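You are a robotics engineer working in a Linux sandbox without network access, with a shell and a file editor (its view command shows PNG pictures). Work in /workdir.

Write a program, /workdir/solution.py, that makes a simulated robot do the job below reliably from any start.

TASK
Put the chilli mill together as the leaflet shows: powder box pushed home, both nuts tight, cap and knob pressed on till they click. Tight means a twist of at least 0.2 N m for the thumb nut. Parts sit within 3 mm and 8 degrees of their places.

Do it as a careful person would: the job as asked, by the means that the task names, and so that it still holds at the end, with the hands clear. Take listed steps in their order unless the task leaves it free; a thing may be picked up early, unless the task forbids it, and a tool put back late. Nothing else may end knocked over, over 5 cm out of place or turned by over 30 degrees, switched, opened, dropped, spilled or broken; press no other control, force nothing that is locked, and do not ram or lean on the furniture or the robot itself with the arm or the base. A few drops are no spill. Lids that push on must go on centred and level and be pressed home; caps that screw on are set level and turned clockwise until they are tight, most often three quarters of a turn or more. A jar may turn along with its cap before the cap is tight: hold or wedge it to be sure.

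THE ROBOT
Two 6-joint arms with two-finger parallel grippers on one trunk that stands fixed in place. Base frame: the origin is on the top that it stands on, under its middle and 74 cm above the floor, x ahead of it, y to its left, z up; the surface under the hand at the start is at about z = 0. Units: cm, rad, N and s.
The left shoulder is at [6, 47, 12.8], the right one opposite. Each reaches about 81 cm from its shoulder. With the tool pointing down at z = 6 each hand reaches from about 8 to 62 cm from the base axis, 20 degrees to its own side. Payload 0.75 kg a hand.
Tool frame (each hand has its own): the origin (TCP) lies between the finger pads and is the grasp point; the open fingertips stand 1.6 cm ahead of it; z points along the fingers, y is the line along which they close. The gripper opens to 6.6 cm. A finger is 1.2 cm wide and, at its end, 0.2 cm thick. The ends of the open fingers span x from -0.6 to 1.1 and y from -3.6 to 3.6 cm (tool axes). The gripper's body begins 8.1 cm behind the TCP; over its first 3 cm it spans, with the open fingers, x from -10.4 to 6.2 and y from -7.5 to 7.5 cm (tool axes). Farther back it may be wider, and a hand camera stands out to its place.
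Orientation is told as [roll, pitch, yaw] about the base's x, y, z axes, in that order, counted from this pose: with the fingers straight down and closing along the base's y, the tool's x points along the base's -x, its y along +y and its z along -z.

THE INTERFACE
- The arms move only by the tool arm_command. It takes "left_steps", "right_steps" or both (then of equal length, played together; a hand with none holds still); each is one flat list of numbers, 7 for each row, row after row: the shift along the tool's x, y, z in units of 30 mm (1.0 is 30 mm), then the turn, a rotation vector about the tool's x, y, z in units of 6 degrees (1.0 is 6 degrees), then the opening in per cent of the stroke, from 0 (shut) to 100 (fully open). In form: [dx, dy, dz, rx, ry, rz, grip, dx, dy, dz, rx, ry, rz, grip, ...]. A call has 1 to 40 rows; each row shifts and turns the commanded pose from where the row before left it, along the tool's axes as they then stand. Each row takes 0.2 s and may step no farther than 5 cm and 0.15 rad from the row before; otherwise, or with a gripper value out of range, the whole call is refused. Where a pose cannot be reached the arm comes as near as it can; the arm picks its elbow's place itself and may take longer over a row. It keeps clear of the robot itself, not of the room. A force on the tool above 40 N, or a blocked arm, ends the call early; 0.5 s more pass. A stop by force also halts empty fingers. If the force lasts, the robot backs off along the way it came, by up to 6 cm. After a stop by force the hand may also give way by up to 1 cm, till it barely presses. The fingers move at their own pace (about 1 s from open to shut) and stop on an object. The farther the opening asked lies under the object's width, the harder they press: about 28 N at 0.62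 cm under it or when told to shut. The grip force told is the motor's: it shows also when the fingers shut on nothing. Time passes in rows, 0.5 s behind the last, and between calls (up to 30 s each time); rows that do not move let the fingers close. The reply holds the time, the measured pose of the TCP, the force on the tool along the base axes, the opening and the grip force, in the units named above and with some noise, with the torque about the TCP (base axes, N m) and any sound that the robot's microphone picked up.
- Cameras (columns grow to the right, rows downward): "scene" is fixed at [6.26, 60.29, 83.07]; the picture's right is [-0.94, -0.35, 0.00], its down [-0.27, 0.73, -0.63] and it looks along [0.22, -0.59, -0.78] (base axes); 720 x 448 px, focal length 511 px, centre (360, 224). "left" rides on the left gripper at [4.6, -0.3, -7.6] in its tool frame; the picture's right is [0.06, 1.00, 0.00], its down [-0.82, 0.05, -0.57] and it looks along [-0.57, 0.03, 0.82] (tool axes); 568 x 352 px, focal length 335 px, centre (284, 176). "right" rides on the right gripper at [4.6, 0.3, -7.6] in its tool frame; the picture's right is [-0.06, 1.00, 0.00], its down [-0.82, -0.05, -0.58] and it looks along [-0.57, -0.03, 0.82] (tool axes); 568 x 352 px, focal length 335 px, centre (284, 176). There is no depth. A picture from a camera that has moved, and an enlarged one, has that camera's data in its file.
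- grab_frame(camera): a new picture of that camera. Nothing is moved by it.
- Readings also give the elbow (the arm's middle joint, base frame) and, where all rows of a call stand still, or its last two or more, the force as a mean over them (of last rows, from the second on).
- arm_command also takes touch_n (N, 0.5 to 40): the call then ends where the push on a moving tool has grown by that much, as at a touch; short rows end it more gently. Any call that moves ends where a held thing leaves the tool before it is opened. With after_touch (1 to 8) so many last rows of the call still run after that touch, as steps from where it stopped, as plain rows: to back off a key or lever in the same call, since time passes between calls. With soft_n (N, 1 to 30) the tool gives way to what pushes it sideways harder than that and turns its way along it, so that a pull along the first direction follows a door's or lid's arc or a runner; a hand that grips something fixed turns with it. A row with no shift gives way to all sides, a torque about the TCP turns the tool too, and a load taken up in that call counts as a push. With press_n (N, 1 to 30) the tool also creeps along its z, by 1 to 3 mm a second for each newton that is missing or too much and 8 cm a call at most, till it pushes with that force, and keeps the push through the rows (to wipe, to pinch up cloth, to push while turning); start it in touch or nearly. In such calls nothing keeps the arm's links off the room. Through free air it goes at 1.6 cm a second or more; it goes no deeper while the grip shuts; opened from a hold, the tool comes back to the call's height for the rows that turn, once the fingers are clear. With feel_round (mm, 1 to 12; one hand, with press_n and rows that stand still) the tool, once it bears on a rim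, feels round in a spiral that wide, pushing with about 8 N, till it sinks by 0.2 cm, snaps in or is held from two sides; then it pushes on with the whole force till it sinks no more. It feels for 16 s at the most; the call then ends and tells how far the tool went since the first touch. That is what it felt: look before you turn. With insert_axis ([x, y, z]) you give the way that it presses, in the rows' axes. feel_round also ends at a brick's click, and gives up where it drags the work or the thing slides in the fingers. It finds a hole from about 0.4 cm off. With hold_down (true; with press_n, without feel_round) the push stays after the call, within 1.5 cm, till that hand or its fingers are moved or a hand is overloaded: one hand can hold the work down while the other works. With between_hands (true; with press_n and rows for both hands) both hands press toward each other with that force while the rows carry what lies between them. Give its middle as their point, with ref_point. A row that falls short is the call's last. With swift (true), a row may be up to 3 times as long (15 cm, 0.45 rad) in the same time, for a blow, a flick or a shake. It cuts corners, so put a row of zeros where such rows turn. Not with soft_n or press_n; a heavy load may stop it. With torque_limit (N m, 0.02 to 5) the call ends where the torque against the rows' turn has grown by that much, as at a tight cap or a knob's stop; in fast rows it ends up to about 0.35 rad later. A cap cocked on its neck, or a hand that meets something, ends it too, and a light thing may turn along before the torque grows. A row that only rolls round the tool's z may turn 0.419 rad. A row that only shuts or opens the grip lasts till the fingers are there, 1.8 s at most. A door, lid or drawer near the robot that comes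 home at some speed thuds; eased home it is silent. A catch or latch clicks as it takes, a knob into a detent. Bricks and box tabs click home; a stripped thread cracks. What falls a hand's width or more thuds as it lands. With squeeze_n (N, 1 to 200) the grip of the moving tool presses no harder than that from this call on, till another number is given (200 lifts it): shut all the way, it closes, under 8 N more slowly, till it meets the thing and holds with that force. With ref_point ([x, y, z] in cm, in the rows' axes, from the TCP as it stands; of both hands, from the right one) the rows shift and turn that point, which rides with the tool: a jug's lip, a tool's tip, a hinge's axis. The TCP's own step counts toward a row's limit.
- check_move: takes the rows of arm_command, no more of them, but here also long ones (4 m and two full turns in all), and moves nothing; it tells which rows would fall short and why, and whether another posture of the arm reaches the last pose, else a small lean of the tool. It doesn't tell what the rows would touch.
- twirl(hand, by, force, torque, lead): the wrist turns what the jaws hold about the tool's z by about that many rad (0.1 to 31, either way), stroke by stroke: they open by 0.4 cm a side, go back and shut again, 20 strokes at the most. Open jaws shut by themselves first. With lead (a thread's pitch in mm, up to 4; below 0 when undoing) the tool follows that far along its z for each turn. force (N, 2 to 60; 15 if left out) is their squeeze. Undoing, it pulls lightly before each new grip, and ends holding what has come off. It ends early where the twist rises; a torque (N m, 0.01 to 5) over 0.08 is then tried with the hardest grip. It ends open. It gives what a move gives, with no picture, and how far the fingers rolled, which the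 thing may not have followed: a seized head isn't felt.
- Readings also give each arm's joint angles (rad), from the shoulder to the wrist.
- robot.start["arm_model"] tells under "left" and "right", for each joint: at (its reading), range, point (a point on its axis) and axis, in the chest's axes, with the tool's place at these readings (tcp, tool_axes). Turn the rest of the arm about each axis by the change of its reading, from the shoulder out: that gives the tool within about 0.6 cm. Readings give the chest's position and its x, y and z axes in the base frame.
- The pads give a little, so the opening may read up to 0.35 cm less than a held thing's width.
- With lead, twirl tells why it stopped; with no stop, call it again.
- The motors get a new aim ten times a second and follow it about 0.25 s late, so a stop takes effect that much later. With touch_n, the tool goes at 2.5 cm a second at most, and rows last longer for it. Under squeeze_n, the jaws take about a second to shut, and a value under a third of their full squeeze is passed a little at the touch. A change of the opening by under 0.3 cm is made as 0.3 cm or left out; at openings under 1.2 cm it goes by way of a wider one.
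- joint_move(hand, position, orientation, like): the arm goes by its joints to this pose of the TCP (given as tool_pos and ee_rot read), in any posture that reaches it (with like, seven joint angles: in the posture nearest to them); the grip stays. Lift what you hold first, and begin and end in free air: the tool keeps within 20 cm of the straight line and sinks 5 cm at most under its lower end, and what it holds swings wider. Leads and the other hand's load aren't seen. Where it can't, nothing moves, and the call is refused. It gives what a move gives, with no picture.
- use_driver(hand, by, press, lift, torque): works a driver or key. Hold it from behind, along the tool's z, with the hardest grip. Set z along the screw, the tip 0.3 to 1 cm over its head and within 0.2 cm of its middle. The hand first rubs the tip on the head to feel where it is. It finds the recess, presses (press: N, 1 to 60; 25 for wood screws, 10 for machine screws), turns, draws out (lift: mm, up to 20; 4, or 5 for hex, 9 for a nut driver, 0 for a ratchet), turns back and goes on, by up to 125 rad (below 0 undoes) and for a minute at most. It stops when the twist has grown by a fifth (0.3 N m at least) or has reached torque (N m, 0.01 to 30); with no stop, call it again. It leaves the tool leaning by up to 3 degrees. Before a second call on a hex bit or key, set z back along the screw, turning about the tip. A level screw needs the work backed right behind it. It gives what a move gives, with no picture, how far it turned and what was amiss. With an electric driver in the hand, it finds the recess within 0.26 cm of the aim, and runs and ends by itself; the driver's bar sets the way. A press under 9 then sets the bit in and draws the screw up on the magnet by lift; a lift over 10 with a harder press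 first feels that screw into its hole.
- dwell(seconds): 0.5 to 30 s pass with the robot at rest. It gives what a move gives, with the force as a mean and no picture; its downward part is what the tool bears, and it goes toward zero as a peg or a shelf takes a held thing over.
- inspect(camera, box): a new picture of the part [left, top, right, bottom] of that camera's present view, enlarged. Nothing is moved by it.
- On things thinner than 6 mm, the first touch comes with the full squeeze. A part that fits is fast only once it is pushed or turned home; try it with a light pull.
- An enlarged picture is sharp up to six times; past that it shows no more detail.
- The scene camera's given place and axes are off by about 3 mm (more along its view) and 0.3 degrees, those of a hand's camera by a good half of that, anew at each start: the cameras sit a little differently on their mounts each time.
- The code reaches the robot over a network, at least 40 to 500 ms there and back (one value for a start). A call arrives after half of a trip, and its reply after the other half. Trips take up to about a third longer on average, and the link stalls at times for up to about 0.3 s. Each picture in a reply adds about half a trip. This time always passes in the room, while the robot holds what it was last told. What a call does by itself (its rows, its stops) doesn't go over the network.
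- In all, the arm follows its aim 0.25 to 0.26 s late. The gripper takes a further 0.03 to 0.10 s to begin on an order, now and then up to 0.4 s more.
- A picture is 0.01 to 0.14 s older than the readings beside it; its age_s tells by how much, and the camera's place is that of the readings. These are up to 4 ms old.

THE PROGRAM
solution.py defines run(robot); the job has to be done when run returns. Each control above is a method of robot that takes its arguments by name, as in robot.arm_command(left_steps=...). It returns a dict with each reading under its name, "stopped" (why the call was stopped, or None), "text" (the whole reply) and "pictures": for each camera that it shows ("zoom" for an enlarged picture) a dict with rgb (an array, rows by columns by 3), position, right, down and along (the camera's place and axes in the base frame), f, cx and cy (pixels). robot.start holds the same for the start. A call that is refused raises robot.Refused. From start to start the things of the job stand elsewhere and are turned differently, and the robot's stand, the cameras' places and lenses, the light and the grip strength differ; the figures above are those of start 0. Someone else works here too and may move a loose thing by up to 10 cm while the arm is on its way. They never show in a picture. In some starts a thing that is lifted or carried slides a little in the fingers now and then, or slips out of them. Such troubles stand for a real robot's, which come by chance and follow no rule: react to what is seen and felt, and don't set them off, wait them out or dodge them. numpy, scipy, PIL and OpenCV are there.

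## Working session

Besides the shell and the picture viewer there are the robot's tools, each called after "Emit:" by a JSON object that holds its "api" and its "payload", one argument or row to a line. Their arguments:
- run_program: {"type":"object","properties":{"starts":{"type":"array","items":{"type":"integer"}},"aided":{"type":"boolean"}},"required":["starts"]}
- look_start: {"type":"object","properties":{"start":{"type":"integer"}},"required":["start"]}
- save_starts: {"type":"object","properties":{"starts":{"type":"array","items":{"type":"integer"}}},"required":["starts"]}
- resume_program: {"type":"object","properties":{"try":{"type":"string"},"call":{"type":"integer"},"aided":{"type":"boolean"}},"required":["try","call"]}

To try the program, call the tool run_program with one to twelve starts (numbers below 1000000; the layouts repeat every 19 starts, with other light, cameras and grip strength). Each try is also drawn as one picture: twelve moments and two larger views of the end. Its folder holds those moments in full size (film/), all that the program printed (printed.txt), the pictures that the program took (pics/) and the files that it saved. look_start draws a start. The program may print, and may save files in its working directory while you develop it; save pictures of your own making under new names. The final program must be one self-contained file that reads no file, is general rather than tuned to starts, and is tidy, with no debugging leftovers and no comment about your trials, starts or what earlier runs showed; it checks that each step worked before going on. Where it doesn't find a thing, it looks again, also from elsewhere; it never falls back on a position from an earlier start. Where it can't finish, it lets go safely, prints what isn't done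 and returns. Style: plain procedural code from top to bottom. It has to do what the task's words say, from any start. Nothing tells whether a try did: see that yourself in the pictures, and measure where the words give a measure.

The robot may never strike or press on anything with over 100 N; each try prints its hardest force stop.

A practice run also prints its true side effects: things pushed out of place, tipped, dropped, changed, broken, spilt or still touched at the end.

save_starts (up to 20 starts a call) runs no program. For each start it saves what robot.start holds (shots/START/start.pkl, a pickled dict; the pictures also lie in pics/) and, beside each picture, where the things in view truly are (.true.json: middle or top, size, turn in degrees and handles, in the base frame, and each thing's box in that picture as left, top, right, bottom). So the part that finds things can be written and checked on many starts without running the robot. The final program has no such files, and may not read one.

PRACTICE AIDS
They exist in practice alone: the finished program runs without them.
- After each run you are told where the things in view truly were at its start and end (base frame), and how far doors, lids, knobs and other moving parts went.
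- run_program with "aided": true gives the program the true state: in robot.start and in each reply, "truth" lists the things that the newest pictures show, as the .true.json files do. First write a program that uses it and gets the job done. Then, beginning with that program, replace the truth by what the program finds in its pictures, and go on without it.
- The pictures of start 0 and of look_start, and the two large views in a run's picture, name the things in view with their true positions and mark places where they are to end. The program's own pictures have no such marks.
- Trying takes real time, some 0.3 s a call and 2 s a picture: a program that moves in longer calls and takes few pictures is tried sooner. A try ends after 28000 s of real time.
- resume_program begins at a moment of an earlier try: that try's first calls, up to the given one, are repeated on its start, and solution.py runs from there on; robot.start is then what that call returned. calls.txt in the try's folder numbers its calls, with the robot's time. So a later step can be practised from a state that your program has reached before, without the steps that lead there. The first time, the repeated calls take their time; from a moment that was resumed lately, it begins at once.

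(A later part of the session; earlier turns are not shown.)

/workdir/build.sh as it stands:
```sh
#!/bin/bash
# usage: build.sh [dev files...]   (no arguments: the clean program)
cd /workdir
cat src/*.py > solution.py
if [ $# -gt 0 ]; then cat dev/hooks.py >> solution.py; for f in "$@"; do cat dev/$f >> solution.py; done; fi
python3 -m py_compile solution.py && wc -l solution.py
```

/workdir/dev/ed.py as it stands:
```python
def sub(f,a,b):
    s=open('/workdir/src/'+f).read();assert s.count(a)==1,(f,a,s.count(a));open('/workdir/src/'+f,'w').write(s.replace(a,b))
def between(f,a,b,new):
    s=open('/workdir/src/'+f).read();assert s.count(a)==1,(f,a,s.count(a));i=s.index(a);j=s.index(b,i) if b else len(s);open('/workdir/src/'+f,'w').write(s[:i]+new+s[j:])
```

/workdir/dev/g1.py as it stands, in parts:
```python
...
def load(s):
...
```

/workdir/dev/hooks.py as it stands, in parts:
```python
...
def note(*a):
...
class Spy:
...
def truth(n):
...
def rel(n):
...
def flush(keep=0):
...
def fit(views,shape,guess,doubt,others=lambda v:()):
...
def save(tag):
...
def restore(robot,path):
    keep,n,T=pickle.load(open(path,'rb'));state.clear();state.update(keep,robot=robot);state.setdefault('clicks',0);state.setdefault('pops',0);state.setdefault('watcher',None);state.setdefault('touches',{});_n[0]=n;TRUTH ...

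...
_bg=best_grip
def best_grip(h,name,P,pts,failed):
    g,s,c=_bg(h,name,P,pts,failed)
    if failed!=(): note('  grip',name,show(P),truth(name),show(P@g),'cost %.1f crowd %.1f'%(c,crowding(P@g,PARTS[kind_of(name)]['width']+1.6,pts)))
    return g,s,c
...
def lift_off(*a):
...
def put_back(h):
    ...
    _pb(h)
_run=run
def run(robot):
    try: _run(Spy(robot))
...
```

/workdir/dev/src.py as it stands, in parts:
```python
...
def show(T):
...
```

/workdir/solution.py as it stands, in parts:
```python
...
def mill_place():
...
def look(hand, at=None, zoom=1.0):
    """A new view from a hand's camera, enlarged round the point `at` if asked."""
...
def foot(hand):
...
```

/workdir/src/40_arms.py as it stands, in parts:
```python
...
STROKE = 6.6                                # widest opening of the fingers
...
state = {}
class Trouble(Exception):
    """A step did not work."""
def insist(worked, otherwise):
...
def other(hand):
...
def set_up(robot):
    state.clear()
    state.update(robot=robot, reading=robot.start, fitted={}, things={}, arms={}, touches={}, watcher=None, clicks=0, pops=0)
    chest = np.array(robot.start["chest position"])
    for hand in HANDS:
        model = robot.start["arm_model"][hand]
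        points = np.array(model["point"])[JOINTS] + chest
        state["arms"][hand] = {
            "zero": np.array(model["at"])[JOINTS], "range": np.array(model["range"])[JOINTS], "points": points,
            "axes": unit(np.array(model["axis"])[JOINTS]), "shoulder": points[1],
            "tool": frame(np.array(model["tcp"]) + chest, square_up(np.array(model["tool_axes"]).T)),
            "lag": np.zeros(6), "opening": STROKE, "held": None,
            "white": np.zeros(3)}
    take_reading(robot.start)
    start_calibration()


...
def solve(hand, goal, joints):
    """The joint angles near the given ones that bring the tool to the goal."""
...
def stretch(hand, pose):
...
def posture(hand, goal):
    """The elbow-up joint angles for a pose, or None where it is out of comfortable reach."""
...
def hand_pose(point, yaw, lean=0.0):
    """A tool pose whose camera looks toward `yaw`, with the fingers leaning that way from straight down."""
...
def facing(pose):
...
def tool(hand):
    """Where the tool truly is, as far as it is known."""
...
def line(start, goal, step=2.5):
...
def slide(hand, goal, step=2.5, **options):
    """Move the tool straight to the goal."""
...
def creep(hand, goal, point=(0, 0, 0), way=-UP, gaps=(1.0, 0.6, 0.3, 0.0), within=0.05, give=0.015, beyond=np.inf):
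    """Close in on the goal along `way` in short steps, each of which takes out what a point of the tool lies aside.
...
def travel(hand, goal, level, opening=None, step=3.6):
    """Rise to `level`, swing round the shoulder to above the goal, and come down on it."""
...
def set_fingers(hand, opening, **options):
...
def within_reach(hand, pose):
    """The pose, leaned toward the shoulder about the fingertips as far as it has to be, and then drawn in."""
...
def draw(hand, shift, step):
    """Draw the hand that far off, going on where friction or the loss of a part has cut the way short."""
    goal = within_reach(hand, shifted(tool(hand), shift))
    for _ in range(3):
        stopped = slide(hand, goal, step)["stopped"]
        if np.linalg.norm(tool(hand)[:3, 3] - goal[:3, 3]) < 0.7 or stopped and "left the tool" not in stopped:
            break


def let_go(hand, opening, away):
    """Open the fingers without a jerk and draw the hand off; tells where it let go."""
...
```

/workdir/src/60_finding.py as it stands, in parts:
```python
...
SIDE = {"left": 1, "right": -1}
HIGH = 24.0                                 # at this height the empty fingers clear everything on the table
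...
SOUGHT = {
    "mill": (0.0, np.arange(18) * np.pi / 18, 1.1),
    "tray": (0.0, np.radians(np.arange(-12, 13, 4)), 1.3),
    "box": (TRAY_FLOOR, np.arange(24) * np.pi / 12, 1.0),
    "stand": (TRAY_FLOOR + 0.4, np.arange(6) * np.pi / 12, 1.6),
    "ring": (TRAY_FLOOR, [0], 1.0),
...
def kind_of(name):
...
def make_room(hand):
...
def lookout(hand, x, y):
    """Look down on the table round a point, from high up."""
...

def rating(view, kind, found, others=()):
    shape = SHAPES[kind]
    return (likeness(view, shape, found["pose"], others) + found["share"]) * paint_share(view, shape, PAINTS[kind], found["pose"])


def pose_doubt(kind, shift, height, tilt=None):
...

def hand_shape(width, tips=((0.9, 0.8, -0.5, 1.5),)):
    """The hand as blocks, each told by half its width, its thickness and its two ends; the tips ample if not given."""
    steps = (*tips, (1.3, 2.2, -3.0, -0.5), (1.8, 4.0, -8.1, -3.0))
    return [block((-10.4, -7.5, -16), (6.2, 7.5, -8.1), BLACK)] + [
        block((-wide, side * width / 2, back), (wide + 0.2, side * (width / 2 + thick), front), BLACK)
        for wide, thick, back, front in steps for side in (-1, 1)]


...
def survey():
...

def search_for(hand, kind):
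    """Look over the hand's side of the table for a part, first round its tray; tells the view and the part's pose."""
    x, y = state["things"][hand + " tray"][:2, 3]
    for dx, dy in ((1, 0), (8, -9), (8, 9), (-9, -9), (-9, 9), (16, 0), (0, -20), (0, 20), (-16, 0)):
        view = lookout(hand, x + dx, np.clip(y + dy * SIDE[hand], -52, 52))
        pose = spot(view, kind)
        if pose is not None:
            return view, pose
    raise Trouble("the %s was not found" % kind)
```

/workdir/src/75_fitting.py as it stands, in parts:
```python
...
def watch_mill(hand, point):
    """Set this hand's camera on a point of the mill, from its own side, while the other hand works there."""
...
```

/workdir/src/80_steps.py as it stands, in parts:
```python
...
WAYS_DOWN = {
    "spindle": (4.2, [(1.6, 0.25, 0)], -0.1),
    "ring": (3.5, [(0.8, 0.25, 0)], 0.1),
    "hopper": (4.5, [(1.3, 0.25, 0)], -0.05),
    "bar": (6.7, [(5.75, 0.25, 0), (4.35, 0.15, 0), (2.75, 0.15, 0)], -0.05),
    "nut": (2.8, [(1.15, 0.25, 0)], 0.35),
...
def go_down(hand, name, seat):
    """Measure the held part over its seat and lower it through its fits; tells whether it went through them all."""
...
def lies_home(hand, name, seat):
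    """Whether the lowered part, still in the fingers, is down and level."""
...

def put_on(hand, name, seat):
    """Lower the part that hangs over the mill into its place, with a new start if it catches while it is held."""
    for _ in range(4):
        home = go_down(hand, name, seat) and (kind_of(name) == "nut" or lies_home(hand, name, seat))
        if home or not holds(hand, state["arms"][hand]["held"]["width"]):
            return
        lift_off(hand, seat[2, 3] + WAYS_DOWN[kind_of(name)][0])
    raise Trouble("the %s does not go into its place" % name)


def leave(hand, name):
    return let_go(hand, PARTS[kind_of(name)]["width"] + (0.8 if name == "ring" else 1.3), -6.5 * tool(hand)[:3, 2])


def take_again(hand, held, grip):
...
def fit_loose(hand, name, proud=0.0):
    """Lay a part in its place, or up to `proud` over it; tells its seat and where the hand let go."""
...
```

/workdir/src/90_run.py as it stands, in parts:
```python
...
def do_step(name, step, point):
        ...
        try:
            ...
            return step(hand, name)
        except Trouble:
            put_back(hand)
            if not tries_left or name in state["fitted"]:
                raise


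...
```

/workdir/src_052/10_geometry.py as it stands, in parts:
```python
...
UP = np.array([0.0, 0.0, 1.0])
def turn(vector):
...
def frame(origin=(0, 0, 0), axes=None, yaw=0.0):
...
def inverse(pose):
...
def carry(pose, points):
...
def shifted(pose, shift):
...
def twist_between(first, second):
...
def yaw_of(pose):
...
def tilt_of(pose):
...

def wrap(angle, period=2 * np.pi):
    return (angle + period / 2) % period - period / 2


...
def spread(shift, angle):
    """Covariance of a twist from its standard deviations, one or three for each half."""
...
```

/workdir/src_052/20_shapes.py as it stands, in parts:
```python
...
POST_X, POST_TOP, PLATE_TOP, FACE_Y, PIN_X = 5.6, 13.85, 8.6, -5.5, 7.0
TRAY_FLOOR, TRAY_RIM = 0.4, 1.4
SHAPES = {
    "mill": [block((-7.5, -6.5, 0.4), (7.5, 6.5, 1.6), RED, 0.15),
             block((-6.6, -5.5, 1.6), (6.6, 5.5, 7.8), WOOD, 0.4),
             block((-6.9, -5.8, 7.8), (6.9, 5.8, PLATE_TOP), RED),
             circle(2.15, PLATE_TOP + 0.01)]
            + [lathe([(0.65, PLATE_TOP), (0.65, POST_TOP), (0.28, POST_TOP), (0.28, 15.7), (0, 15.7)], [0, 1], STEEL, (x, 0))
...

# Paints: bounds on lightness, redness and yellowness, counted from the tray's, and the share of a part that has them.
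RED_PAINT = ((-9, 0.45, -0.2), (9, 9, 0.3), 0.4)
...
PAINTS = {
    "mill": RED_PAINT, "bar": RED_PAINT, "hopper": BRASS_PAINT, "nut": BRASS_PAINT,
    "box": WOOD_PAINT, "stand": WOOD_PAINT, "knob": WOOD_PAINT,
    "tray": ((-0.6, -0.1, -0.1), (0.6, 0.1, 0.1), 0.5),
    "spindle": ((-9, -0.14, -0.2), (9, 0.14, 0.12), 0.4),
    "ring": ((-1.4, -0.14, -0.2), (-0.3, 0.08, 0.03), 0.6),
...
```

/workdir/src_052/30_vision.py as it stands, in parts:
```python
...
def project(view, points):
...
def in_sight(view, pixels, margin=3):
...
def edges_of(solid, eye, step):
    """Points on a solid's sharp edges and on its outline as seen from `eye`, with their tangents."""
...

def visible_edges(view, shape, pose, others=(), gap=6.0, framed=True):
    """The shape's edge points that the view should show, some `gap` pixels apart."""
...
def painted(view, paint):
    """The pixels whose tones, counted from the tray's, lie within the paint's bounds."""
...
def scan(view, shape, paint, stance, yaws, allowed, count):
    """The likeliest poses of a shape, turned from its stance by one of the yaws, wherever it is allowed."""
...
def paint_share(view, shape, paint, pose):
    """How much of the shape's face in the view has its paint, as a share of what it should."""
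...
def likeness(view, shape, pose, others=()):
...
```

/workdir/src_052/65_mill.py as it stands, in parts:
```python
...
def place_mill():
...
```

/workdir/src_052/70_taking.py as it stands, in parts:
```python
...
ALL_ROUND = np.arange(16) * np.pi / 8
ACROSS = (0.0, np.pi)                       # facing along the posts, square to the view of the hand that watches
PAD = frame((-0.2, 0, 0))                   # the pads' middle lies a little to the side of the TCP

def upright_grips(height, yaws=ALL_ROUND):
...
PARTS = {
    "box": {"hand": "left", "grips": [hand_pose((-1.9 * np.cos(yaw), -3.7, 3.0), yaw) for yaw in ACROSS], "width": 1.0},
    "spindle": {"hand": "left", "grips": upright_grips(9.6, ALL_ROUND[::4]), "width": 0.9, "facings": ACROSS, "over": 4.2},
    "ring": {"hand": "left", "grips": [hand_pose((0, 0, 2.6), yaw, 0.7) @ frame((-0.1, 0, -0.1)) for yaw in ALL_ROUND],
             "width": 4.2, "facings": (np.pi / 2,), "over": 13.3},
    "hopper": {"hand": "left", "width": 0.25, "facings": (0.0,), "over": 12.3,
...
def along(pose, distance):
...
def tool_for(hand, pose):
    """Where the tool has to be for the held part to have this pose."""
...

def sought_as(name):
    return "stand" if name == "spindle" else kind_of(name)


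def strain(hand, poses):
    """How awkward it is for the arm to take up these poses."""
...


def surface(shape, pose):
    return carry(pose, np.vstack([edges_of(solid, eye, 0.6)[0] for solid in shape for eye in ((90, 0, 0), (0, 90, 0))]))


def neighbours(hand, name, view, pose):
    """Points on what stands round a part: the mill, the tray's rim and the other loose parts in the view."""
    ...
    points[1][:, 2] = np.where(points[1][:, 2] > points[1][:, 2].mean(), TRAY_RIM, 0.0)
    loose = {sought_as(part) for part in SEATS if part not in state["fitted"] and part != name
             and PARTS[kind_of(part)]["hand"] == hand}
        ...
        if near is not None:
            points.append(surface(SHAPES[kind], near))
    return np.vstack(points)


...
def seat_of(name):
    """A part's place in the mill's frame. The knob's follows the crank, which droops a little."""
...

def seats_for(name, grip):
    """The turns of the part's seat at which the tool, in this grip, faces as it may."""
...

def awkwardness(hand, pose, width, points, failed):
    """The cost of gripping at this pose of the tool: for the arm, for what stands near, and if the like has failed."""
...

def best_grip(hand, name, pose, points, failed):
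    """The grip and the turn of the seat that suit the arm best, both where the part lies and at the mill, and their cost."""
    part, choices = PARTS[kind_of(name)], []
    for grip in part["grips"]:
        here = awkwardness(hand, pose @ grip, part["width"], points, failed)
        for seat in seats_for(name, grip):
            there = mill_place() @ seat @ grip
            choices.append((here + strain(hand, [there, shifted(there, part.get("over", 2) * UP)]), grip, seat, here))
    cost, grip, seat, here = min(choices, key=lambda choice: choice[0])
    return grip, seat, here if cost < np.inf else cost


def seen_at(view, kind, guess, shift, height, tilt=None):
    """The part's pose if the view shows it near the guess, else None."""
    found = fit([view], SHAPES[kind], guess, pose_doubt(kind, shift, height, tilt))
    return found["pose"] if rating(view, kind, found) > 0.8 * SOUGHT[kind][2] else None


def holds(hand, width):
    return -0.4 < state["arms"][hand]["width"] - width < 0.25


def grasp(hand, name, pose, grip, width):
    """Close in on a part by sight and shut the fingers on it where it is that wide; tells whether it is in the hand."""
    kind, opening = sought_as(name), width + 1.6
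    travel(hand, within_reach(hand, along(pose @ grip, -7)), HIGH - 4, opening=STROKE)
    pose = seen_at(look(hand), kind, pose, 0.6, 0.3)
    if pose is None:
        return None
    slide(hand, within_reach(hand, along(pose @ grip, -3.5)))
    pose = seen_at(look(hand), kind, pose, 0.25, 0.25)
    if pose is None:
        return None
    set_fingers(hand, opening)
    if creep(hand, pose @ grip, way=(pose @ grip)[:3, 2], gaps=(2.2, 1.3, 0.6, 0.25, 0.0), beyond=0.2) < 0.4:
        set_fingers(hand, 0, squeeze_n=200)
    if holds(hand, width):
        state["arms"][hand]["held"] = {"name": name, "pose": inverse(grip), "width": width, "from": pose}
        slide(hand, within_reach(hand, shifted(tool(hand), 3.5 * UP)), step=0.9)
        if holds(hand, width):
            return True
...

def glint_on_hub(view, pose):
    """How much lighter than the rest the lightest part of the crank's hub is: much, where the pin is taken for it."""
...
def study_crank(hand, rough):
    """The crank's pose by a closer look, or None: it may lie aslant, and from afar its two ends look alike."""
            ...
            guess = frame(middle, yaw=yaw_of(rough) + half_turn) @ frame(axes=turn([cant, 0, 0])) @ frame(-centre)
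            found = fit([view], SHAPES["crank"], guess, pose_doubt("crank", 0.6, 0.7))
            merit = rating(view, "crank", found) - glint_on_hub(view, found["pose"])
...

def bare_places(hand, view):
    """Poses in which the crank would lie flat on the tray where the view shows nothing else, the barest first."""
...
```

```bash
cd /workdir; rm -rf src_053; cp -r src src_053; cd dev; cat > e1.py <<'EOF'
from ed import *
sub('10_geometry.py','''def wrap(angle''','''def upright(pose):
    return pose[2, 2] > 0.7


def wrap(angle''')

sub('20_shapes.py','''# Paints: bounds''','''# How a part may lie after a fall: its roll about its own x, and for each such roll the place to pinch it and its widths
# there, along that x and across it, where the fingers can take it so.
TUMBLES = {
    "spindle": {1.67: (frame((0, 0, 8.0)), 0.9, None)},
    "ring": {np.pi / 2: (frame((0, 0, 1.05)), 4.2, 2.1)},
    "hopper": {1.22: (frame((4.0, 0, 4.1), turn([0, 0.27, 0])), 0.25, None)},
    "nut": {np.pi / 2: (frame((0, 0, 0.9)), 2.6, 1.4), np.pi: (frame((0, 0, 0.6)), 2.6, None)},
    "spacer": {np.pi / 2: (frame((0, 0, 1.0)), 1.9, 1.95)},
    "crank": {np.pi / 2: (frame((PIN_X, 0, 1.8)), 0.7, None), -np.pi / 2: (frame((PIN_X, 0, 1.8)), 0.7, None),
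              np.pi: (frame((0, 0, 0.6)), None, 2.0)},
    "cap": {np.pi / 2: (frame((0, 0, 0.9)), 1.8, 2.0)},
    "knob": {1.41: (frame((0, 0, 2.4)), 2.65, 3.5)},
}

# Paints: bounds''')

sub('30_vision.py','''def visible_edges(''','''def surface(shape, pose):
    return carry(pose, np.vstack([edges_of(solid, eye, 0.6)[0] for solid in shape for eye in ((90, 0, 0), (0, 90, 0))]))


def visible_edges(''')
between('70_taking.py','def surface(shape','def neighbours','')

sub('40_arms.py','''touches={}, watcher=None, clicks=0, pops=0)''','''touches={}, upset=set(), watcher=None,
                 clicks=0, pops=0)''')

sub('60_finding.py','''    "stand": (TRAY_FLOOR + 0.4,''','''    "spindle": (TRAY_FLOOR + 0.4,''')
between('60_finding.py','def rating(','def hand_shape','''def sought_as(kind, pose):
    """The shape by which a thing is known in this pose: the upright spindle together with its stand."""
    return "stand" if kind == "spindle" and upright(pose) else kind


def rating(view, kind, found):
    shape, paint, pose = SHAPES[sought_as(kind, found["pose"])], PAINTS[sought_as(kind, found["pose"])], found["pose"]
    return (likeness(view, shape, pose) + found["share"]) * paint_share(view, shape, paint, pose)


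def least_rating(kind, pose):
    return SOUGHT[kind][2] if upright(pose) else min(SOUGHT[kind][2], 1.1)


def fit_thing(view, kind, guess, shift, height, tilt=None):
    """Fit a thing that lies on the table, with these doubts of its place, its height and its tilt."""
    tilt = tilt or {"crank": 0.18, "bar": 0.03}.get(kind, 0.012 if upright(guess) else 0.06)
    yaw = 0.001 if len(SOUGHT[kind][1]) == 1 and tilt_of(guess) < 0.5 else 0.1
    return fit([view], SHAPES[sought_as(kind, guess)], guess, spread((shift, shift, height), (tilt, tilt, yaw)))


def lying(kind, roll):
    """The pose of a part that is rolled about its own x and rests on a tray's floor, round the origin."""
    pose = frame(axes=turn([roll, 0, 0]))
    points = surface(SHAPES[kind], pose)
    return shifted(pose, np.r_[-(points.min(0) + points.max(0))[:2] / 2, TRAY_FLOOR - points[:, 2].min()])


def spot(view, kind, allowed=clear_of_mill, height=0.3, tilt=None, fallen=False):
    """The pose of the best thing of this kind in the view, or None. It has to stand upright unless it may have fallen."""
    stances = [(frame(SOUGHT[kind][0] * UP), SOUGHT[kind][1])]
    for roll in TUMBLES.get(kind, ()) if fallen else ():
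        count = 32 if kind in ("spindle", "crank") else 1 if roll == np.pi else 12
        stances.append((lying(kind, roll), np.arange(count) * 2 * np.pi / count))
    best, pose = 0.0, None
    for stance, yaws in stances:
        for guess in scan(view, SHAPES[sought_as(kind, stance)], PAINTS[sought_as(kind, stance)], stance, yaws, allowed, 4):
            found = fit_thing(view, kind, guess, 0.4 + height / 2, height, tilt)
            merit = rating(view, kind, found)
            if merit > max(best, least_rating(kind, found["pose"])):
                best, pose = merit, found["pose"]
    return pose


''')
between('60_finding.py','def search_for(',None,'''def middle_of(kind, pose):
    points = surface(SHAPES[kind], pose)
    return (points.min(0) + points.max(0)) / 2


def search_for(hand, kind):
    """Look over the hand's side of the table for a part, first round its tray; tells the view and the part's pose.

    Where something has gone wrong with such a part, a closer look tells whether it has fallen over."""
    (x, y), fallen = state["things"][hand + " tray"][:2, 3], kind in state["upset"]
    for dx, dy in ((1, 0), (8, -9), (8, 9), (-9, -9), (-9, 9), (16, 0), (0, -20), (0, 20), (-16, 0)):
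        view = lookout(hand, x + dx, np.clip(y + dy * SIDE[hand], -52, 52))
        pose = spot(view, kind, fallen=fallen)
        if pose is not None and fallen:
            middle = middle_of(kind, pose)
            lookout(hand, *middle[:2])
            pose = spot(look(hand, middle, 2.5), kind, lambda spots: np.linalg.norm((spots - middle)[:, :2], axis=1) < 3, fallen=True)
        if pose is not None:
            return view, pose
    raise Trouble("the %s was not found" % kind)


''')

between('70_taking.py','def sought_as(name)','def strain','')
sub('70_taking.py','''    loose = {sought_as(part) for part''','''    loose = {kind_of(part) for part''')
sub('70_taking.py','''points.append(surface(SHAPES[kind], near))''','''points.append(surface(SHAPES[sought_as(kind, near)], near))''')
between('70_taking.py','def seats_for(','def awkwardness','''def seats_for(name, grip, facings):
    """The turns of the part's seat at which the tool, in this grip, faces one of these ways."""
    return [frame(seat_of(name)[:3, 3], yaw=yaw - facing(grip)) for yaw in facings] if facings else [seat_of(name)]


''')
between('70_taking.py','def best_grip(','def glint_on_hub','''def best_grip(hand, name, pose, points, failed):
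    """The grip and the turn of the seat that suit the arm best, both where the part lies and at the mill, and their cost."""
    part, choices = PARTS[kind_of(name)], []
    for grip in grips_for(kind_of(name), pose):
        here = awkwardness(hand, pose @ grip, part["width"], points, failed)
        for seat in seats_for(name, grip, part.get("facings") if upright(pose) else BESIDE_POSTS):
            there = mill_place() @ seat @ grip
            choices.append((here + strain(hand, [there, shifted(there, part.get("over", 2) * UP)]), grip, seat, here))
    cost, grip, seat, here = min(choices, key=lambda choice: choice[0])
    return grip, seat, here if cost < np.inf else cost


def seen_at(view, kind, guess, shift, height, tilt=None):
    """The part's pose if the view shows it near the guess, else None."""
    found = fit_thing(view, kind, guess, shift, height, tilt)
    return found["pose"] if rating(view, kind, found) > 0.8 * least_rating(kind, guess) else None


def holds(hand, width):
    return -0.4 < state["arms"][hand]["width"] - width < 0.25


def grasp(hand, name, pose, grip, width):
    """Close in on a part by sight and shut the fingers on it where it is that wide; tells whether it is in the hand."""
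    kind, opening = kind_of(name), width + 1.6
    travel(hand, within_reach(hand, along(pose @ grip, -7)), HIGH - 4, opening=STROKE)
    pose = seen_at(look(hand), kind, pose, 0.6, 0.3)
    if pose is None:
        return None
    slide(hand, within_reach(hand, along(pose @ grip, -3.5)))
    pose = seen_at(look(hand), kind, pose, 0.25, 0.25)
    if pose is None:
        return None
    set_fingers(hand, opening)
    short = creep(hand, pose @ grip, way=(pose @ grip)[:3, 2], gaps=(2.2, 1.3, 0.6, 0.25, 0.0), beyond=0.2)
    if short < (0.9 if kind == "bar" else 0.4):     # the fingertips reach under the bar only while it lies on its blocks
        set_fingers(hand, 0, squeeze_n=200)
    if holds(hand, width):
        grip = along(grip, -short) if short > 0.3 else grip
        state["arms"][hand]["held"] = {"name": name, "pose": inverse(grip), "width": width, "from": pose}
        slide(hand, within_reach(hand, shifted(tool(hand), 3.5 * UP)), step=0.9)
        if holds(hand, width):
            return True
    let_go(hand, opening, -5 * tool(hand)[:3, 2])
    return False


''')
sub('70_taking.py','''PAD = frame''','''BESIDE_POSTS = (-2.3, -1.57, -0.85, 0.85, 1.57, 2.3)      # the facings at which a leaning hand clears them
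PAD = frame''')
sub('70_taking.py','''found = fit([view], SHAPES["crank"], guess, pose_doubt("crank", 0.6, 0.7))''','''found = fit_thing(view, "crank", guess, 0.6, 0.7)''')
between('70_taking.py','def bare_places(',None,'''def settled(kind, roll):
    """The roll nearest to this one at which the part rests."""
    return min([0.0, *TUMBLES.get(kind, ())], key=lambda rest: abs(wrap(rest - roll)))


def roll_of(kind, pose):
    return settled(kind, np.arctan2(pose[2, 1], pose[2, 2]))


def moves_for(kind, pose):
    """The ways to lay a part better: a grip, the part's width in it, the roll at which it is let go, and a cost.

    A fallen part is set up by a hand that leans one way to take it and the other way to let it go, or is only shifted."""
    if upright(pose):
        return [(frame((PIN_X, 0, 0)) @ grip, 0.7, 0.0, 3 * abs(grip[1, 1])) for grip in upright_grips(3.05, ALL_ROUND[::2])]
    roll = roll_of(kind, pose)
    pinch, wide, long = TUMBLES[kind][roll]
    side, level, tips, moves = np.sign(roll), frame(axes=turn([-roll, 0, 0])), PAD @ frame((0, 0, -1.0)), []
    righted = roll - side * min(abs(roll) - 0.05, 1.42 if wide else 0.9)
    for way, lean, let_go_at in ((1, 0.8, righted), (-1, -0.58, righted), (1, 0.3, roll), (-1, -0.3, roll)) if wide else ():
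        grip = pinch @ level @ hand_pose((0, 0, 0), side * way * np.pi / 2, lean) @ tips
        moves.append((grip, wide, let_go_at, 3.0 * (let_go_at == roll)))
    for yaw in ACROSS if long else ():
        middle = frame((0, 0, middle_of(kind, np.eye(4))[2])) if wide else pinch
        moves.append((middle @ level @ hand_pose((0, 0, 0), yaw) @ tips, long, roll if wide else righted, 3.5))
    return moves


def grips_for(kind, pose):
    """The grips that take a part on from this pose: to its seat if it stands, else to stand."""
    if upright(pose):
        return PARTS[kind]["grips"]
    return [grip for grip, _, let_go_at, _ in moves_for(kind, pose) if let_go_at != roll_of(kind, pose)]


def bare_places(hand, view, size):
    """Places on the tray where the view shows nothing round a thing of this size, or least; each with the share not bare."""
    bare = cv2.blur(painted(view, PAINTS["tray"]).astype(np.float32), (5, 5)) > 0.8
    x, y = np.meshgrid(*[np.linspace(-half, half, int(3 * half)) for half in size[:2] / 2 + 1.8])
    ground, tray, places = np.dstack([x, y, 0 * x + TRAY_FLOOR]).reshape(-1, 3), state["things"][hand + " tray"], []
    for x, y in np.mgrid[-10:11:2, -12:13:2].reshape(2, -1).T:
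        for yaw in ALL_ROUND[::2]:
            if np.all(np.abs(carry(frame((x, y, 0), yaw=yaw), ground)[:, :2]) < (13, 14.5)):
                place = frame((*carry(tray, (x, y, 0))[:2], 0), yaw=yaw_of(tray) + yaw)
                pixels = project(view, carry(place, ground))
                column, row = pixels[in_sight(view, pixels)].astype(int).T
                places.append((1 - bare[row, column].sum() / len(ground), place))
    mixed = [places[index] for index in np.random.default_rng(0).permutation(len(places))]
    return sorted(mixed, key=lambda place: place[0])[:100]


def lay_better(hand, name, view, pose, points, failed):
    """Move a part that lies badly to a bare place: a fallen one so that it stands, the crank so that its hub is free."""
    kind = kind_of(name)
    grip, width, roll, _ = min(moves_for(kind, pose), key=lambda move: awkwardness(hand, pose @ move[0], move[1], points, failed) + move[3])
    if posture(hand, pose @ grip) is None:
        raise Trouble("the %s lies out of reach" % name)
    lowered, rest = lying(kind, roll), lying(kind, settled(kind, roll))
    next_grips = grips_for(kind, rest)

    def cost(share, place):
        away = twist_between(pose @ grip, place @ lowered @ grip)
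        return (60 * share + awkwardness(hand, place @ lowered @ grip, width, points, ())
                + min(awkwardness(hand, place @ rest @ then, width, points, ()) for then in next_grips[::len(next_grips) // 5 + 1])
                + 0.3 * np.linalg.norm(away[3:]) + 0.03 * np.linalg.norm(away[:3]))

    size = np.ptp(surface(SHAPES[kind], rest), axis=0)
    place = min(bare_places(hand, view, size), key=lambda choice: cost(*choice))[1]
    outcome = grasp(hand, name, pose, grip, width)
    if outcome:
        goal = tool_for(hand, place @ lowered)
        travel(hand, shifted(goal, 1.8 * UP), 9.0 if upright(pose) else HIGH - 4, step=2.2)
        creep(hand, goal, foot(hand), gaps=(1.0, 0.5, 0.0), within=0.5)
        let_go(hand, width + 1.6, -5 * tool(hand)[:3, 2])
    failed[:] = [] if outcome else failed + [pose @ grip] * (outcome is False)
    return outcome


def take(hand, name):
    """Find a part, lay it better if need be, and pick it up; tells its seat, turned to suit the grip."""
    kind, failed, laid = kind_of(name), [], 0
    for _ in range(12):
        view, pose = search_for(hand, kind)
        points = neighbours(hand, name, view, pose)
        pose = study_crank(hand, pose) if kind == "crank" and upright(pose) else pose
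        if pose is None:
            state["upset"].add(kind)
            continue
        grip, seat, cost = best_grip(hand, name, pose, points, failed)
        if upright(pose):
            badly = kind == "crank" and (cost > 1.5 + 3 * laid or tilt_of(pose) > 0.2)
        else:
            badly = kind != "spindle" or cost > 3 + 3 * laid
        if badly:
            outcome = lay_better(hand, name, view, pose, points, failed)
            laid += 1
        else:
            insist(cost < np.inf, "the %s lies out of reach" % name)
            outcome = grasp(hand, name, pose, grip, PARTS[kind]["width"])
            if outcome:
                return seat
            failed += [pose @ grip] * (outcome is False)
        if not outcome:
            state["upset"].add(kind)
    raise Trouble("the %s could not be picked up" % name)


''')
sub('90_run.py','''        except Trouble:
            put_back(hand)
''','''        except Trouble:
            state["upset"].add(kind_of(name))
            put_back(hand)
''')
between('80_steps.py','def put_on(','def leave','''def put_on(hand, name, seat):
    """Lower the part that hangs over the mill into its place, with a new start if it catches while it is held.

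    The crank is tried at other turns too, as the spindle's square may stand at any; tells the seat that was taken."""
    for spin in (0, 0, 0.4, -0.4, 0.78, 0.2, -0.2, 0.6, -0.6, 0) if name == "crank" else (0, 0, 0, 0):
        turned = seat @ frame(yaw=spin)
        home = go_down(hand, name, turned) and (kind_of(name) == "nut" or lies_home(hand, name, turned))
        if home or not holds(hand, state["arms"][hand]["held"]["width"]):
            return turned
        lift_off(hand, seat[2, 3] + WAYS_DOWN[kind_of(name)][0])
    raise Trouble("the %s does not go into its place" % name)


''')
sub('80_steps.py','''    for _ in range(3):
        put_on(hand, name, seat)
''','''    for _ in range(3):
        seat = put_on(hand, name, seat)
''')
EOF
python3 e1.py; cd ..; grep -n "pose_doubt\|sought_as\|lay_crank" src/*.py dev/hooks.py; ./build.sh; python3 -m pyflakes solution.py 2>&1 | head
```

```text
src/60_finding.py:69:def sought_as(kind, pose):
src/60_finding.py:75:    shape, paint, pose = SHAPES[sought_as(kind, found["pose"])], PAINTS[sought_as(kind, found["pose"])], found["pose"]
src/60_finding.py:87:    return fit([view], SHAPES[sought_as(kind, guess)], guess, spread((shift, shift, height), (tilt, tilt, yaw)))
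src/60_finding.py:105:        for guess in scan(view, SHAPES[sought_as(kind, stance)], PAINTS[sought_as(kind, stance)], stance, yaws, allowed, 4):
src/70_taking.py:65:            points.append(surface(SHAPES[sought_as(kind, near)], near))
2110 solution.py
python3.13: No module named pyflakes
```

```bash
cd /workdir/dev; cat > e2.py <<'EOF'
from ed import *
sub('60_finding.py','''    pose = frame(axes=turn([roll, 0, 0]))
    points = surface(SHAPES[kind], pose)
''','''    on_pin = -0.14 if kind == "crank" and roll == np.pi else 0.0
    pose = frame(axes=turn([0, on_pin, 0]) @ turn([roll, 0, 0]))
    points = surface(SHAPES[kind], pose)
''')
EOF
python3 e2.py; cat > k1.py <<'EOF'
from src import *
import time
keep,n,T=pickle.load(open('/workdir/runs/052_start11/state_box.pkl','rb'));state.update(keep)
print(show(mill_place()),{k:show(v) for k,v in state['things'].items()})
rng=np.random.default_rng(1);pts=np.array([[500.,0,0]])
for kind in TUMBLES:
    hand=PARTS[kind]['hand'];tray=state['things'][hand+' tray']
    for roll_ in TUMBLES[kind]:
        L=lying(kind,roll_);out=[]
        for i in range(40):
            P=frame((*carry(tray,(rng.uniform(-10,10),rng.uniform(-11,11),0))[:2],0),yaw=rng.uniform(0,6.3))@L
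            c=[awkwardness(hand,P@m[0],m[1],pts,())+m[3] for m in moves_for(kind,P)]
            out.append((int(np.argmin(c)),min(c)))
        low=[[round(float(carry(X@m[0],c_)[:,2].min()),2) for X in (L,lying(kind,m[2])) for c_ in ([(-.2,s*m[1]/2,1.7) for s in(-1,1)]+[(.5,s*m[1]/2,1.7) for s in(-1,1)],[(x,y,-8.1) for x in(-10.4,6.2) for y in(-7.5,7.5)])] for m in moves_for(kind,L)]
        print(kind,'%.2f'%roll_,np.bincount([o[0] for o in out],minlength=6),'inf',sum(o[1]==np.inf for o in out),'med %.1f'%np.median([o[1] for o in out]),low)
L=lying('spindle',1.67)
for g in grips_for('spindle',L):
    print([ '%.1f'%strain('left',[mill_place()@s@g,shifted(mill_place()@s@g,4.2*UP)]) for s in seats_for('spindle',g,BESIDE_POSTS)])
EOF
python3 k1.py
```

```text
(17.95 -0.36 0.00 y175.9 t0.0) {'left tray': '(30.78 23.03 0.40 y2.5 t0.7)', 'right tray': '(31.89 -35.51 0.41 y1.2 t0.5)'}
spindle 1.67 [ 0 36  4  0  0  0] inf 0 med 0.5 [[0.51, 3.25, 7.19, 9.24], [0.41, 3.02, 7.3, 9.6], [0.46, 8.13, 0.46, 8.13], [0.43, 6.77, 0.43, 6.77]]
ring 1.57 [ 0 33  7  0  0  0] inf 0 med 0.3 [[1.8, 4.54, 0.95, 3.0], [1.69, 4.3, 1.06, 3.36], [1.74, 9.42, 1.74, 9.42], [1.71, 8.06, 1.71, 8.06], [1.8, 11.6, 1.8, 11.6], [1.8, 11.6, 1.8, 11.6]]
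hopper 1.22 [ 0 34  4  2  0  0] inf 0 med 0.4 [[3.55, 5.48, 3.82, 7.13], [3.45, 5.21, 3.86, 6.71], [3.49, 10.37, 3.49, 10.37], [3.46, 8.96, 3.46, 8.96]]
nut 1.57 [ 0 38  2  0  0  0] inf 0 med 0.3 [[1.0, 3.74, 0.4, 2.44], [0.9, 3.5, 0.51, 2.8], [0.94, 8.62, 0.94, 8.62], [0.91, 7.26, 0.91, 7.26], [1.0, 10.8, 1.0, 10.8], [1.0, 10.8, 1.0, 10.8]]
nut 3.14 [ 3 33  4  0  0  0] inf 3 med 0.3 [[0.5, 3.24, 0.99, 3.04], [0.4, 3.0, 1.1, 3.39], [0.44, 8.12, 0.44, 8.12], [0.41, 6.76, 0.41, 6.76]]
spacer 1.57 [ 0 31  8  0  1  0] inf 0 med 0.6 [[0.65, 3.39, 0.73, 2.78], [0.55, 3.15, 0.84, 3.14], [0.59, 8.27, 0.59, 8.27], [0.56, 6.91, 0.56, 6.91], [0.65, 10.45, 0.65, 10.45], [0.65, 10.45, 0.65, 10.45]]
crank 1.57 [ 3 32  5  0  0  0] inf 3 med 0.6 [[0.7, 3.44, 1.53, 3.58], [0.6, 3.2, 1.64, 3.94], [0.64, 8.32, 0.64, 8.32], [0.61, 6.96, 0.61, 6.96]]
crank -1.57 [ 0 31  9  0  0  0] inf 0 med 0.5 [[0.7, 3.44, 1.53, 3.58], [0.6, 3.2, 1.64, 3.94], [0.64, 8.32, 0.64, 8.32], [0.61, 6.96, 0.61, 6.96]]
crank 3.14 [18 22  0  0  0  0] inf 0 med 3.7 [[0.77, 9.68, 0.71, 1.71], [0.76, 9.04, 0.71, 1.71]]
cap 1.57 [ 0 33  6  0  0  1] inf 0 med 0.4 [[0.6, 3.34, 0.62, 2.67], [0.5, 3.11, 0.73, 3.03], [0.55, 8.22, 0.55, 8.22], [0.52, 6.87, 0.52, 6.87], [0.6, 10.4, 0.6, 10.4], [0.6, 10.4, 0.6, 10.4]]
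knob 1.41 [ 0 34  5  0  0  1] inf 0 med 0.3 [[1.02, 3.76, 2.04, 4.92], [0.92, 3.52, 2.13, 5.09], [0.96, 8.64, 0.96, 8.64], [0.93, 7.28, 0.93, 7.28], [0.92, 10.72, 0.92, 10.72], [0.92, 10.72, 0.92, 10.72]]
['0.9', '1.3', '1.2', 'inf', 'inf', 'inf']
['inf', 'inf', 'inf', '1.6', 'inf', 'inf']
```

```bash
cd /workdir/dev; cat > k2.py <<'EOF'
from src import *
keep,n,T=pickle.load(open('/workdir/runs/052_start11/state_box.pkl','rb'));state.update(keep)
h='right'
for r in (16,20,24,30,36,44):
    for lean in (.8,.3,0,-.3,-.58,-.62,.84):
        s=''
        for yaw in np.arange(24)*np.pi/12:
            P=hand_pose(state['arms'][h]['shoulder']*(1,1,0)+(r,0,2),yaw,lean);c=strain(h,[P,shifted(P,3*UP)]);s+='#' if c<np.inf else '.'
        print(r,'%5.2f'%lean,s)
EOF
python3 k2.py
```

```text
16  0.80 .....#####.....#####....
16  0.30 .....######...######....
16  0.00 ############.###########
16 -0.30 ########.........#######
16 -0.58 ########.........#######
16 -0.62 ########.........#######
16  0.84 .....#####.....#####....
20  0.80 ....######.....######...
20  0.30 ..#########...#########.
20  0.00 ############.###########
20 -0.30 ###########...##########
20 -0.58 #########.......########
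20 -0.62 #########.......########
20  0.84 ....######.....######...
24  0.80 ...########...########..
24  0.30 ###########...##########
24  0.00 ############.###########
24 -0.30 ############.###########
24 -0.58 ##########.....#########
24 -0.62 ##########.....#########
24  0.84 ...########...########..
30  0.80 ...########...########..
30  0.30 ###########...##########
30  0.00 ############.###########
30 -0.30 ############.###########
30 -0.58 ###########...##########
30 -0.62 ###########...##########
30  0.84 ...########...########..
36  0.80 ...########...########..
36  0.30 ###########...##########
36  0.00 ############.###########
36 -0.30 ############.###########
36 -0.58 ###########...##########
36 -0.62 ###########...##########
36  0.84 ...########...########..
44  0.80 ...########...########..
44  0.30 ############.###########
44  0.00 ############.###########
44 -0.30 ############.###########
44 -0.58 ############.###########
44 -0.62 ###########...##########
44  0.84 ...#######.....#######..
```

```bash
cd /workdir/dev; cat > e3.py <<'EOF'
from ed import *
sub('70_taking.py','''    for way, lean, let_go_at in ((1, 0.8, righted), (-1, -0.58, righted), (1, 0.3, roll), (-1, -0.3, roll)) if wide else ():
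        grip = pinch @ level @ hand_pose((0, 0, 0), side * way * np.pi / 2, lean) @ tips
        moves.append((grip, wide, let_go_at, 3.0 * (let_go_at == roll)))
''','''    for lean, let_go_at, cost in ((0.8, righted, 0), (-0.58, righted, 0), (0.3, roll, 3), (-0.3, roll, 3), (0, roll, 4)) if wide else ():
        yaw = np.pi / 2 * (side if lean >= 0 else -side)
        moves.append((pinch @ level @ hand_pose((0, 0, 0), yaw, lean) @ tips, wide, let_go_at, cost))
''')
EOF
python3 e3.py
python3 - <<'EOF'
s=open('hooks.py').read()
s=s.replace("state.setdefault('touches',{});","state.setdefault('touches',{});state.setdefault('upset',set());")
s=s.replace("_run=run\n","""def pose_txt(P): return 'None' if P is None else '(%.1f %.1f %.1f roll %.2f pitch %.2f xyaw %.0f)'%(*P[:3,3],np.arctan2(P[2,1],P[2,2]),np.arcsin(P[2,0]),np.degrees(np.arctan2(P[1,0],P[0,0])))
_ft=fit_thing;CAND=[]
def fit_thing(v,k,g,*a):
    f=_ft(v,k,g,*a);CAND.append((v,k,g,f));del CAND[:-20];return f
_sp=spot
def spot(v,k,*a,**kw):
    CAND.clear();P=_sp(v,k,*a,**kw)
    if kw.get('fallen'):
        b={}
        for _,_,g,f in CAND: r='%.1f'%np.arctan2(g[2,1],g[2,2]);b[r]=max(b.get(r,0),rating(v,k,f))
        note('  spot',k,pose_txt(P),' '.join('%s:%.2f'%x for x in b.items()),truth(k))
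    return P
_lb=lay_better
def lay_better(h,name,view,P,pts,failed):
    note('  LAY',name,pose_txt(P),' '.join('%.1f'%(awkwardness(h,P@m[0],m[1],pts,failed)+m[3]) for m in moves_for(kind_of(name),P)))
    return _lb(h,name,view,P,pts,failed)
_run=run
""")
open('hooks.py','w').write(s)
EOF
python3 - <<'EOF'
import pickle,glob
for d in sorted(glob.glob('/workdir/shots/*'),key=lambda d:int(d.split('/')[-1])):
    s=pickle.load(open(d+'/start.pkl','rb'));print(d.split('/')[-1],s['left_tool_pos'],end='; ')
EOF
```

```text
0 [33.5, 11.62, 25.19]; 1 [34.55, 7.73, 25.14]; 2 [35.14, 5.17, 25.35]; 3 [33.98, 10.17, 25.19]; 4 [34.82, 6.77, 25.09]; 5 [33.26, 12.3, 25.19]; 6 [31.65, 15.96, 25.19]; 7 [28.88, 3.22, 25.17]; 8 [34.29, 9.03, 25.13]; 9 [33.9, 10.46, 25.16]; 10 [29.87, 19.02, 27.91]; 11 [28.96, 1.89, 25.1]; 12 [33.05, 12.78, 25.18]; 13 [29.96, 19.05, 29.64]; 14 [33.21, 12.33, 25.16]; 15 [34.86, 6.58, 25.06]; 16 [28.65, 4.91, 28.2]; 17 [28.95, 2.79, 25.07]; 18 [33.9, 10.29, 25.2]; 
```

```bash
cd /workdir; cat > dev/d1.py <<'EOF'
PLAN={(33.5,11.62):[('first nut',1,1.3),('spacer',1,1.1)],
      (34.55,7.73):[('cap',1,1.2),('knob',0,1.0)],
      (35.14,5.17):[('crank',0,1.1),('bar',1,.3)],
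      (33.98,10.17):[('crank',0,1.7)],
      (34.82,6.77):[('ring',0,1.3),('hopper',0,1.2)],
      (33.26,12.3):[('spindle',1,.5)]}
def drop(h,axis,angle,z):
    """tilt the hand about its x (0) or y (1) and open it"""
    now=tool(h);tray=state['things'][h+' tray'][:3,3]
    at=now[:3,3]+.3*(tray-now[:3,3]);up=frame((*at[:2],z+5),now[:3,:3])
    slide(h,shifted(now,(z+5-now[2,3])*UP));slide(h,up)
    ways=[up@frame(axes=turn(s*angle*np.eye(3)[axis])) for s in (1,-1)]
    def bad(P):
        q=state['arms'][h]['joints']
        for X in line(up,P): q=solve(h,X,q)
        R=state['arms'][h]['range'];return np.maximum(R[:,0]+.1-q,q-R[:,1]+.1).clip(0).sum()*10+max(0,.3-q[4])+max(0,stretch(h,P)-57)+max(0,25-stretch(h,P))+max(0,-P[2,2]*0+P[2,2]*.1)+(np.linalg.norm(carry(P,(0,0,-12))[:2]-mill_place()[:2,3])<20)*3
    P=min(ways,key=bad);slide(h,P,1.8);slide(h,shifted(P,-5*UP));set_fingers(h,STROKE);state['arms'][h]['held']=None
    slide(h,P);slide(h,up)
def run(robot):
    robot=Spy(robot);set_up(robot)
    plan=PLAN[min(PLAN,key=lambda k:np.hypot(*(np.array(k)-robot.start['left_tool_pos'][:2])))]
    survey()
    for name,axis,angle in plan:
        h=PARTS[kind_of(name)]['hand']
        try:
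            if name=='spindle': place_mill();watch_mill('right',(0,0,11))
            else: make_room(other(h))
            take(h,name);drop(h,axis,angle,12 if name=='spindle' else 11 if angle>1.4 or name=='hopper' else 9)
            state['upset'].add(kind_of(name));save('dropped_'+kind_of(name))
            if name=='spindle': fit_loose(h,name);note('== FITTED',rel(name))
            else: take(h,name);look(h);note('== TAKEN',name,truth(name));put_back(h)
        except Exception: note(traceback.format_exc())
    flush()
EOF
./build.sh d1.py
```

```text
2312 solution.py
```

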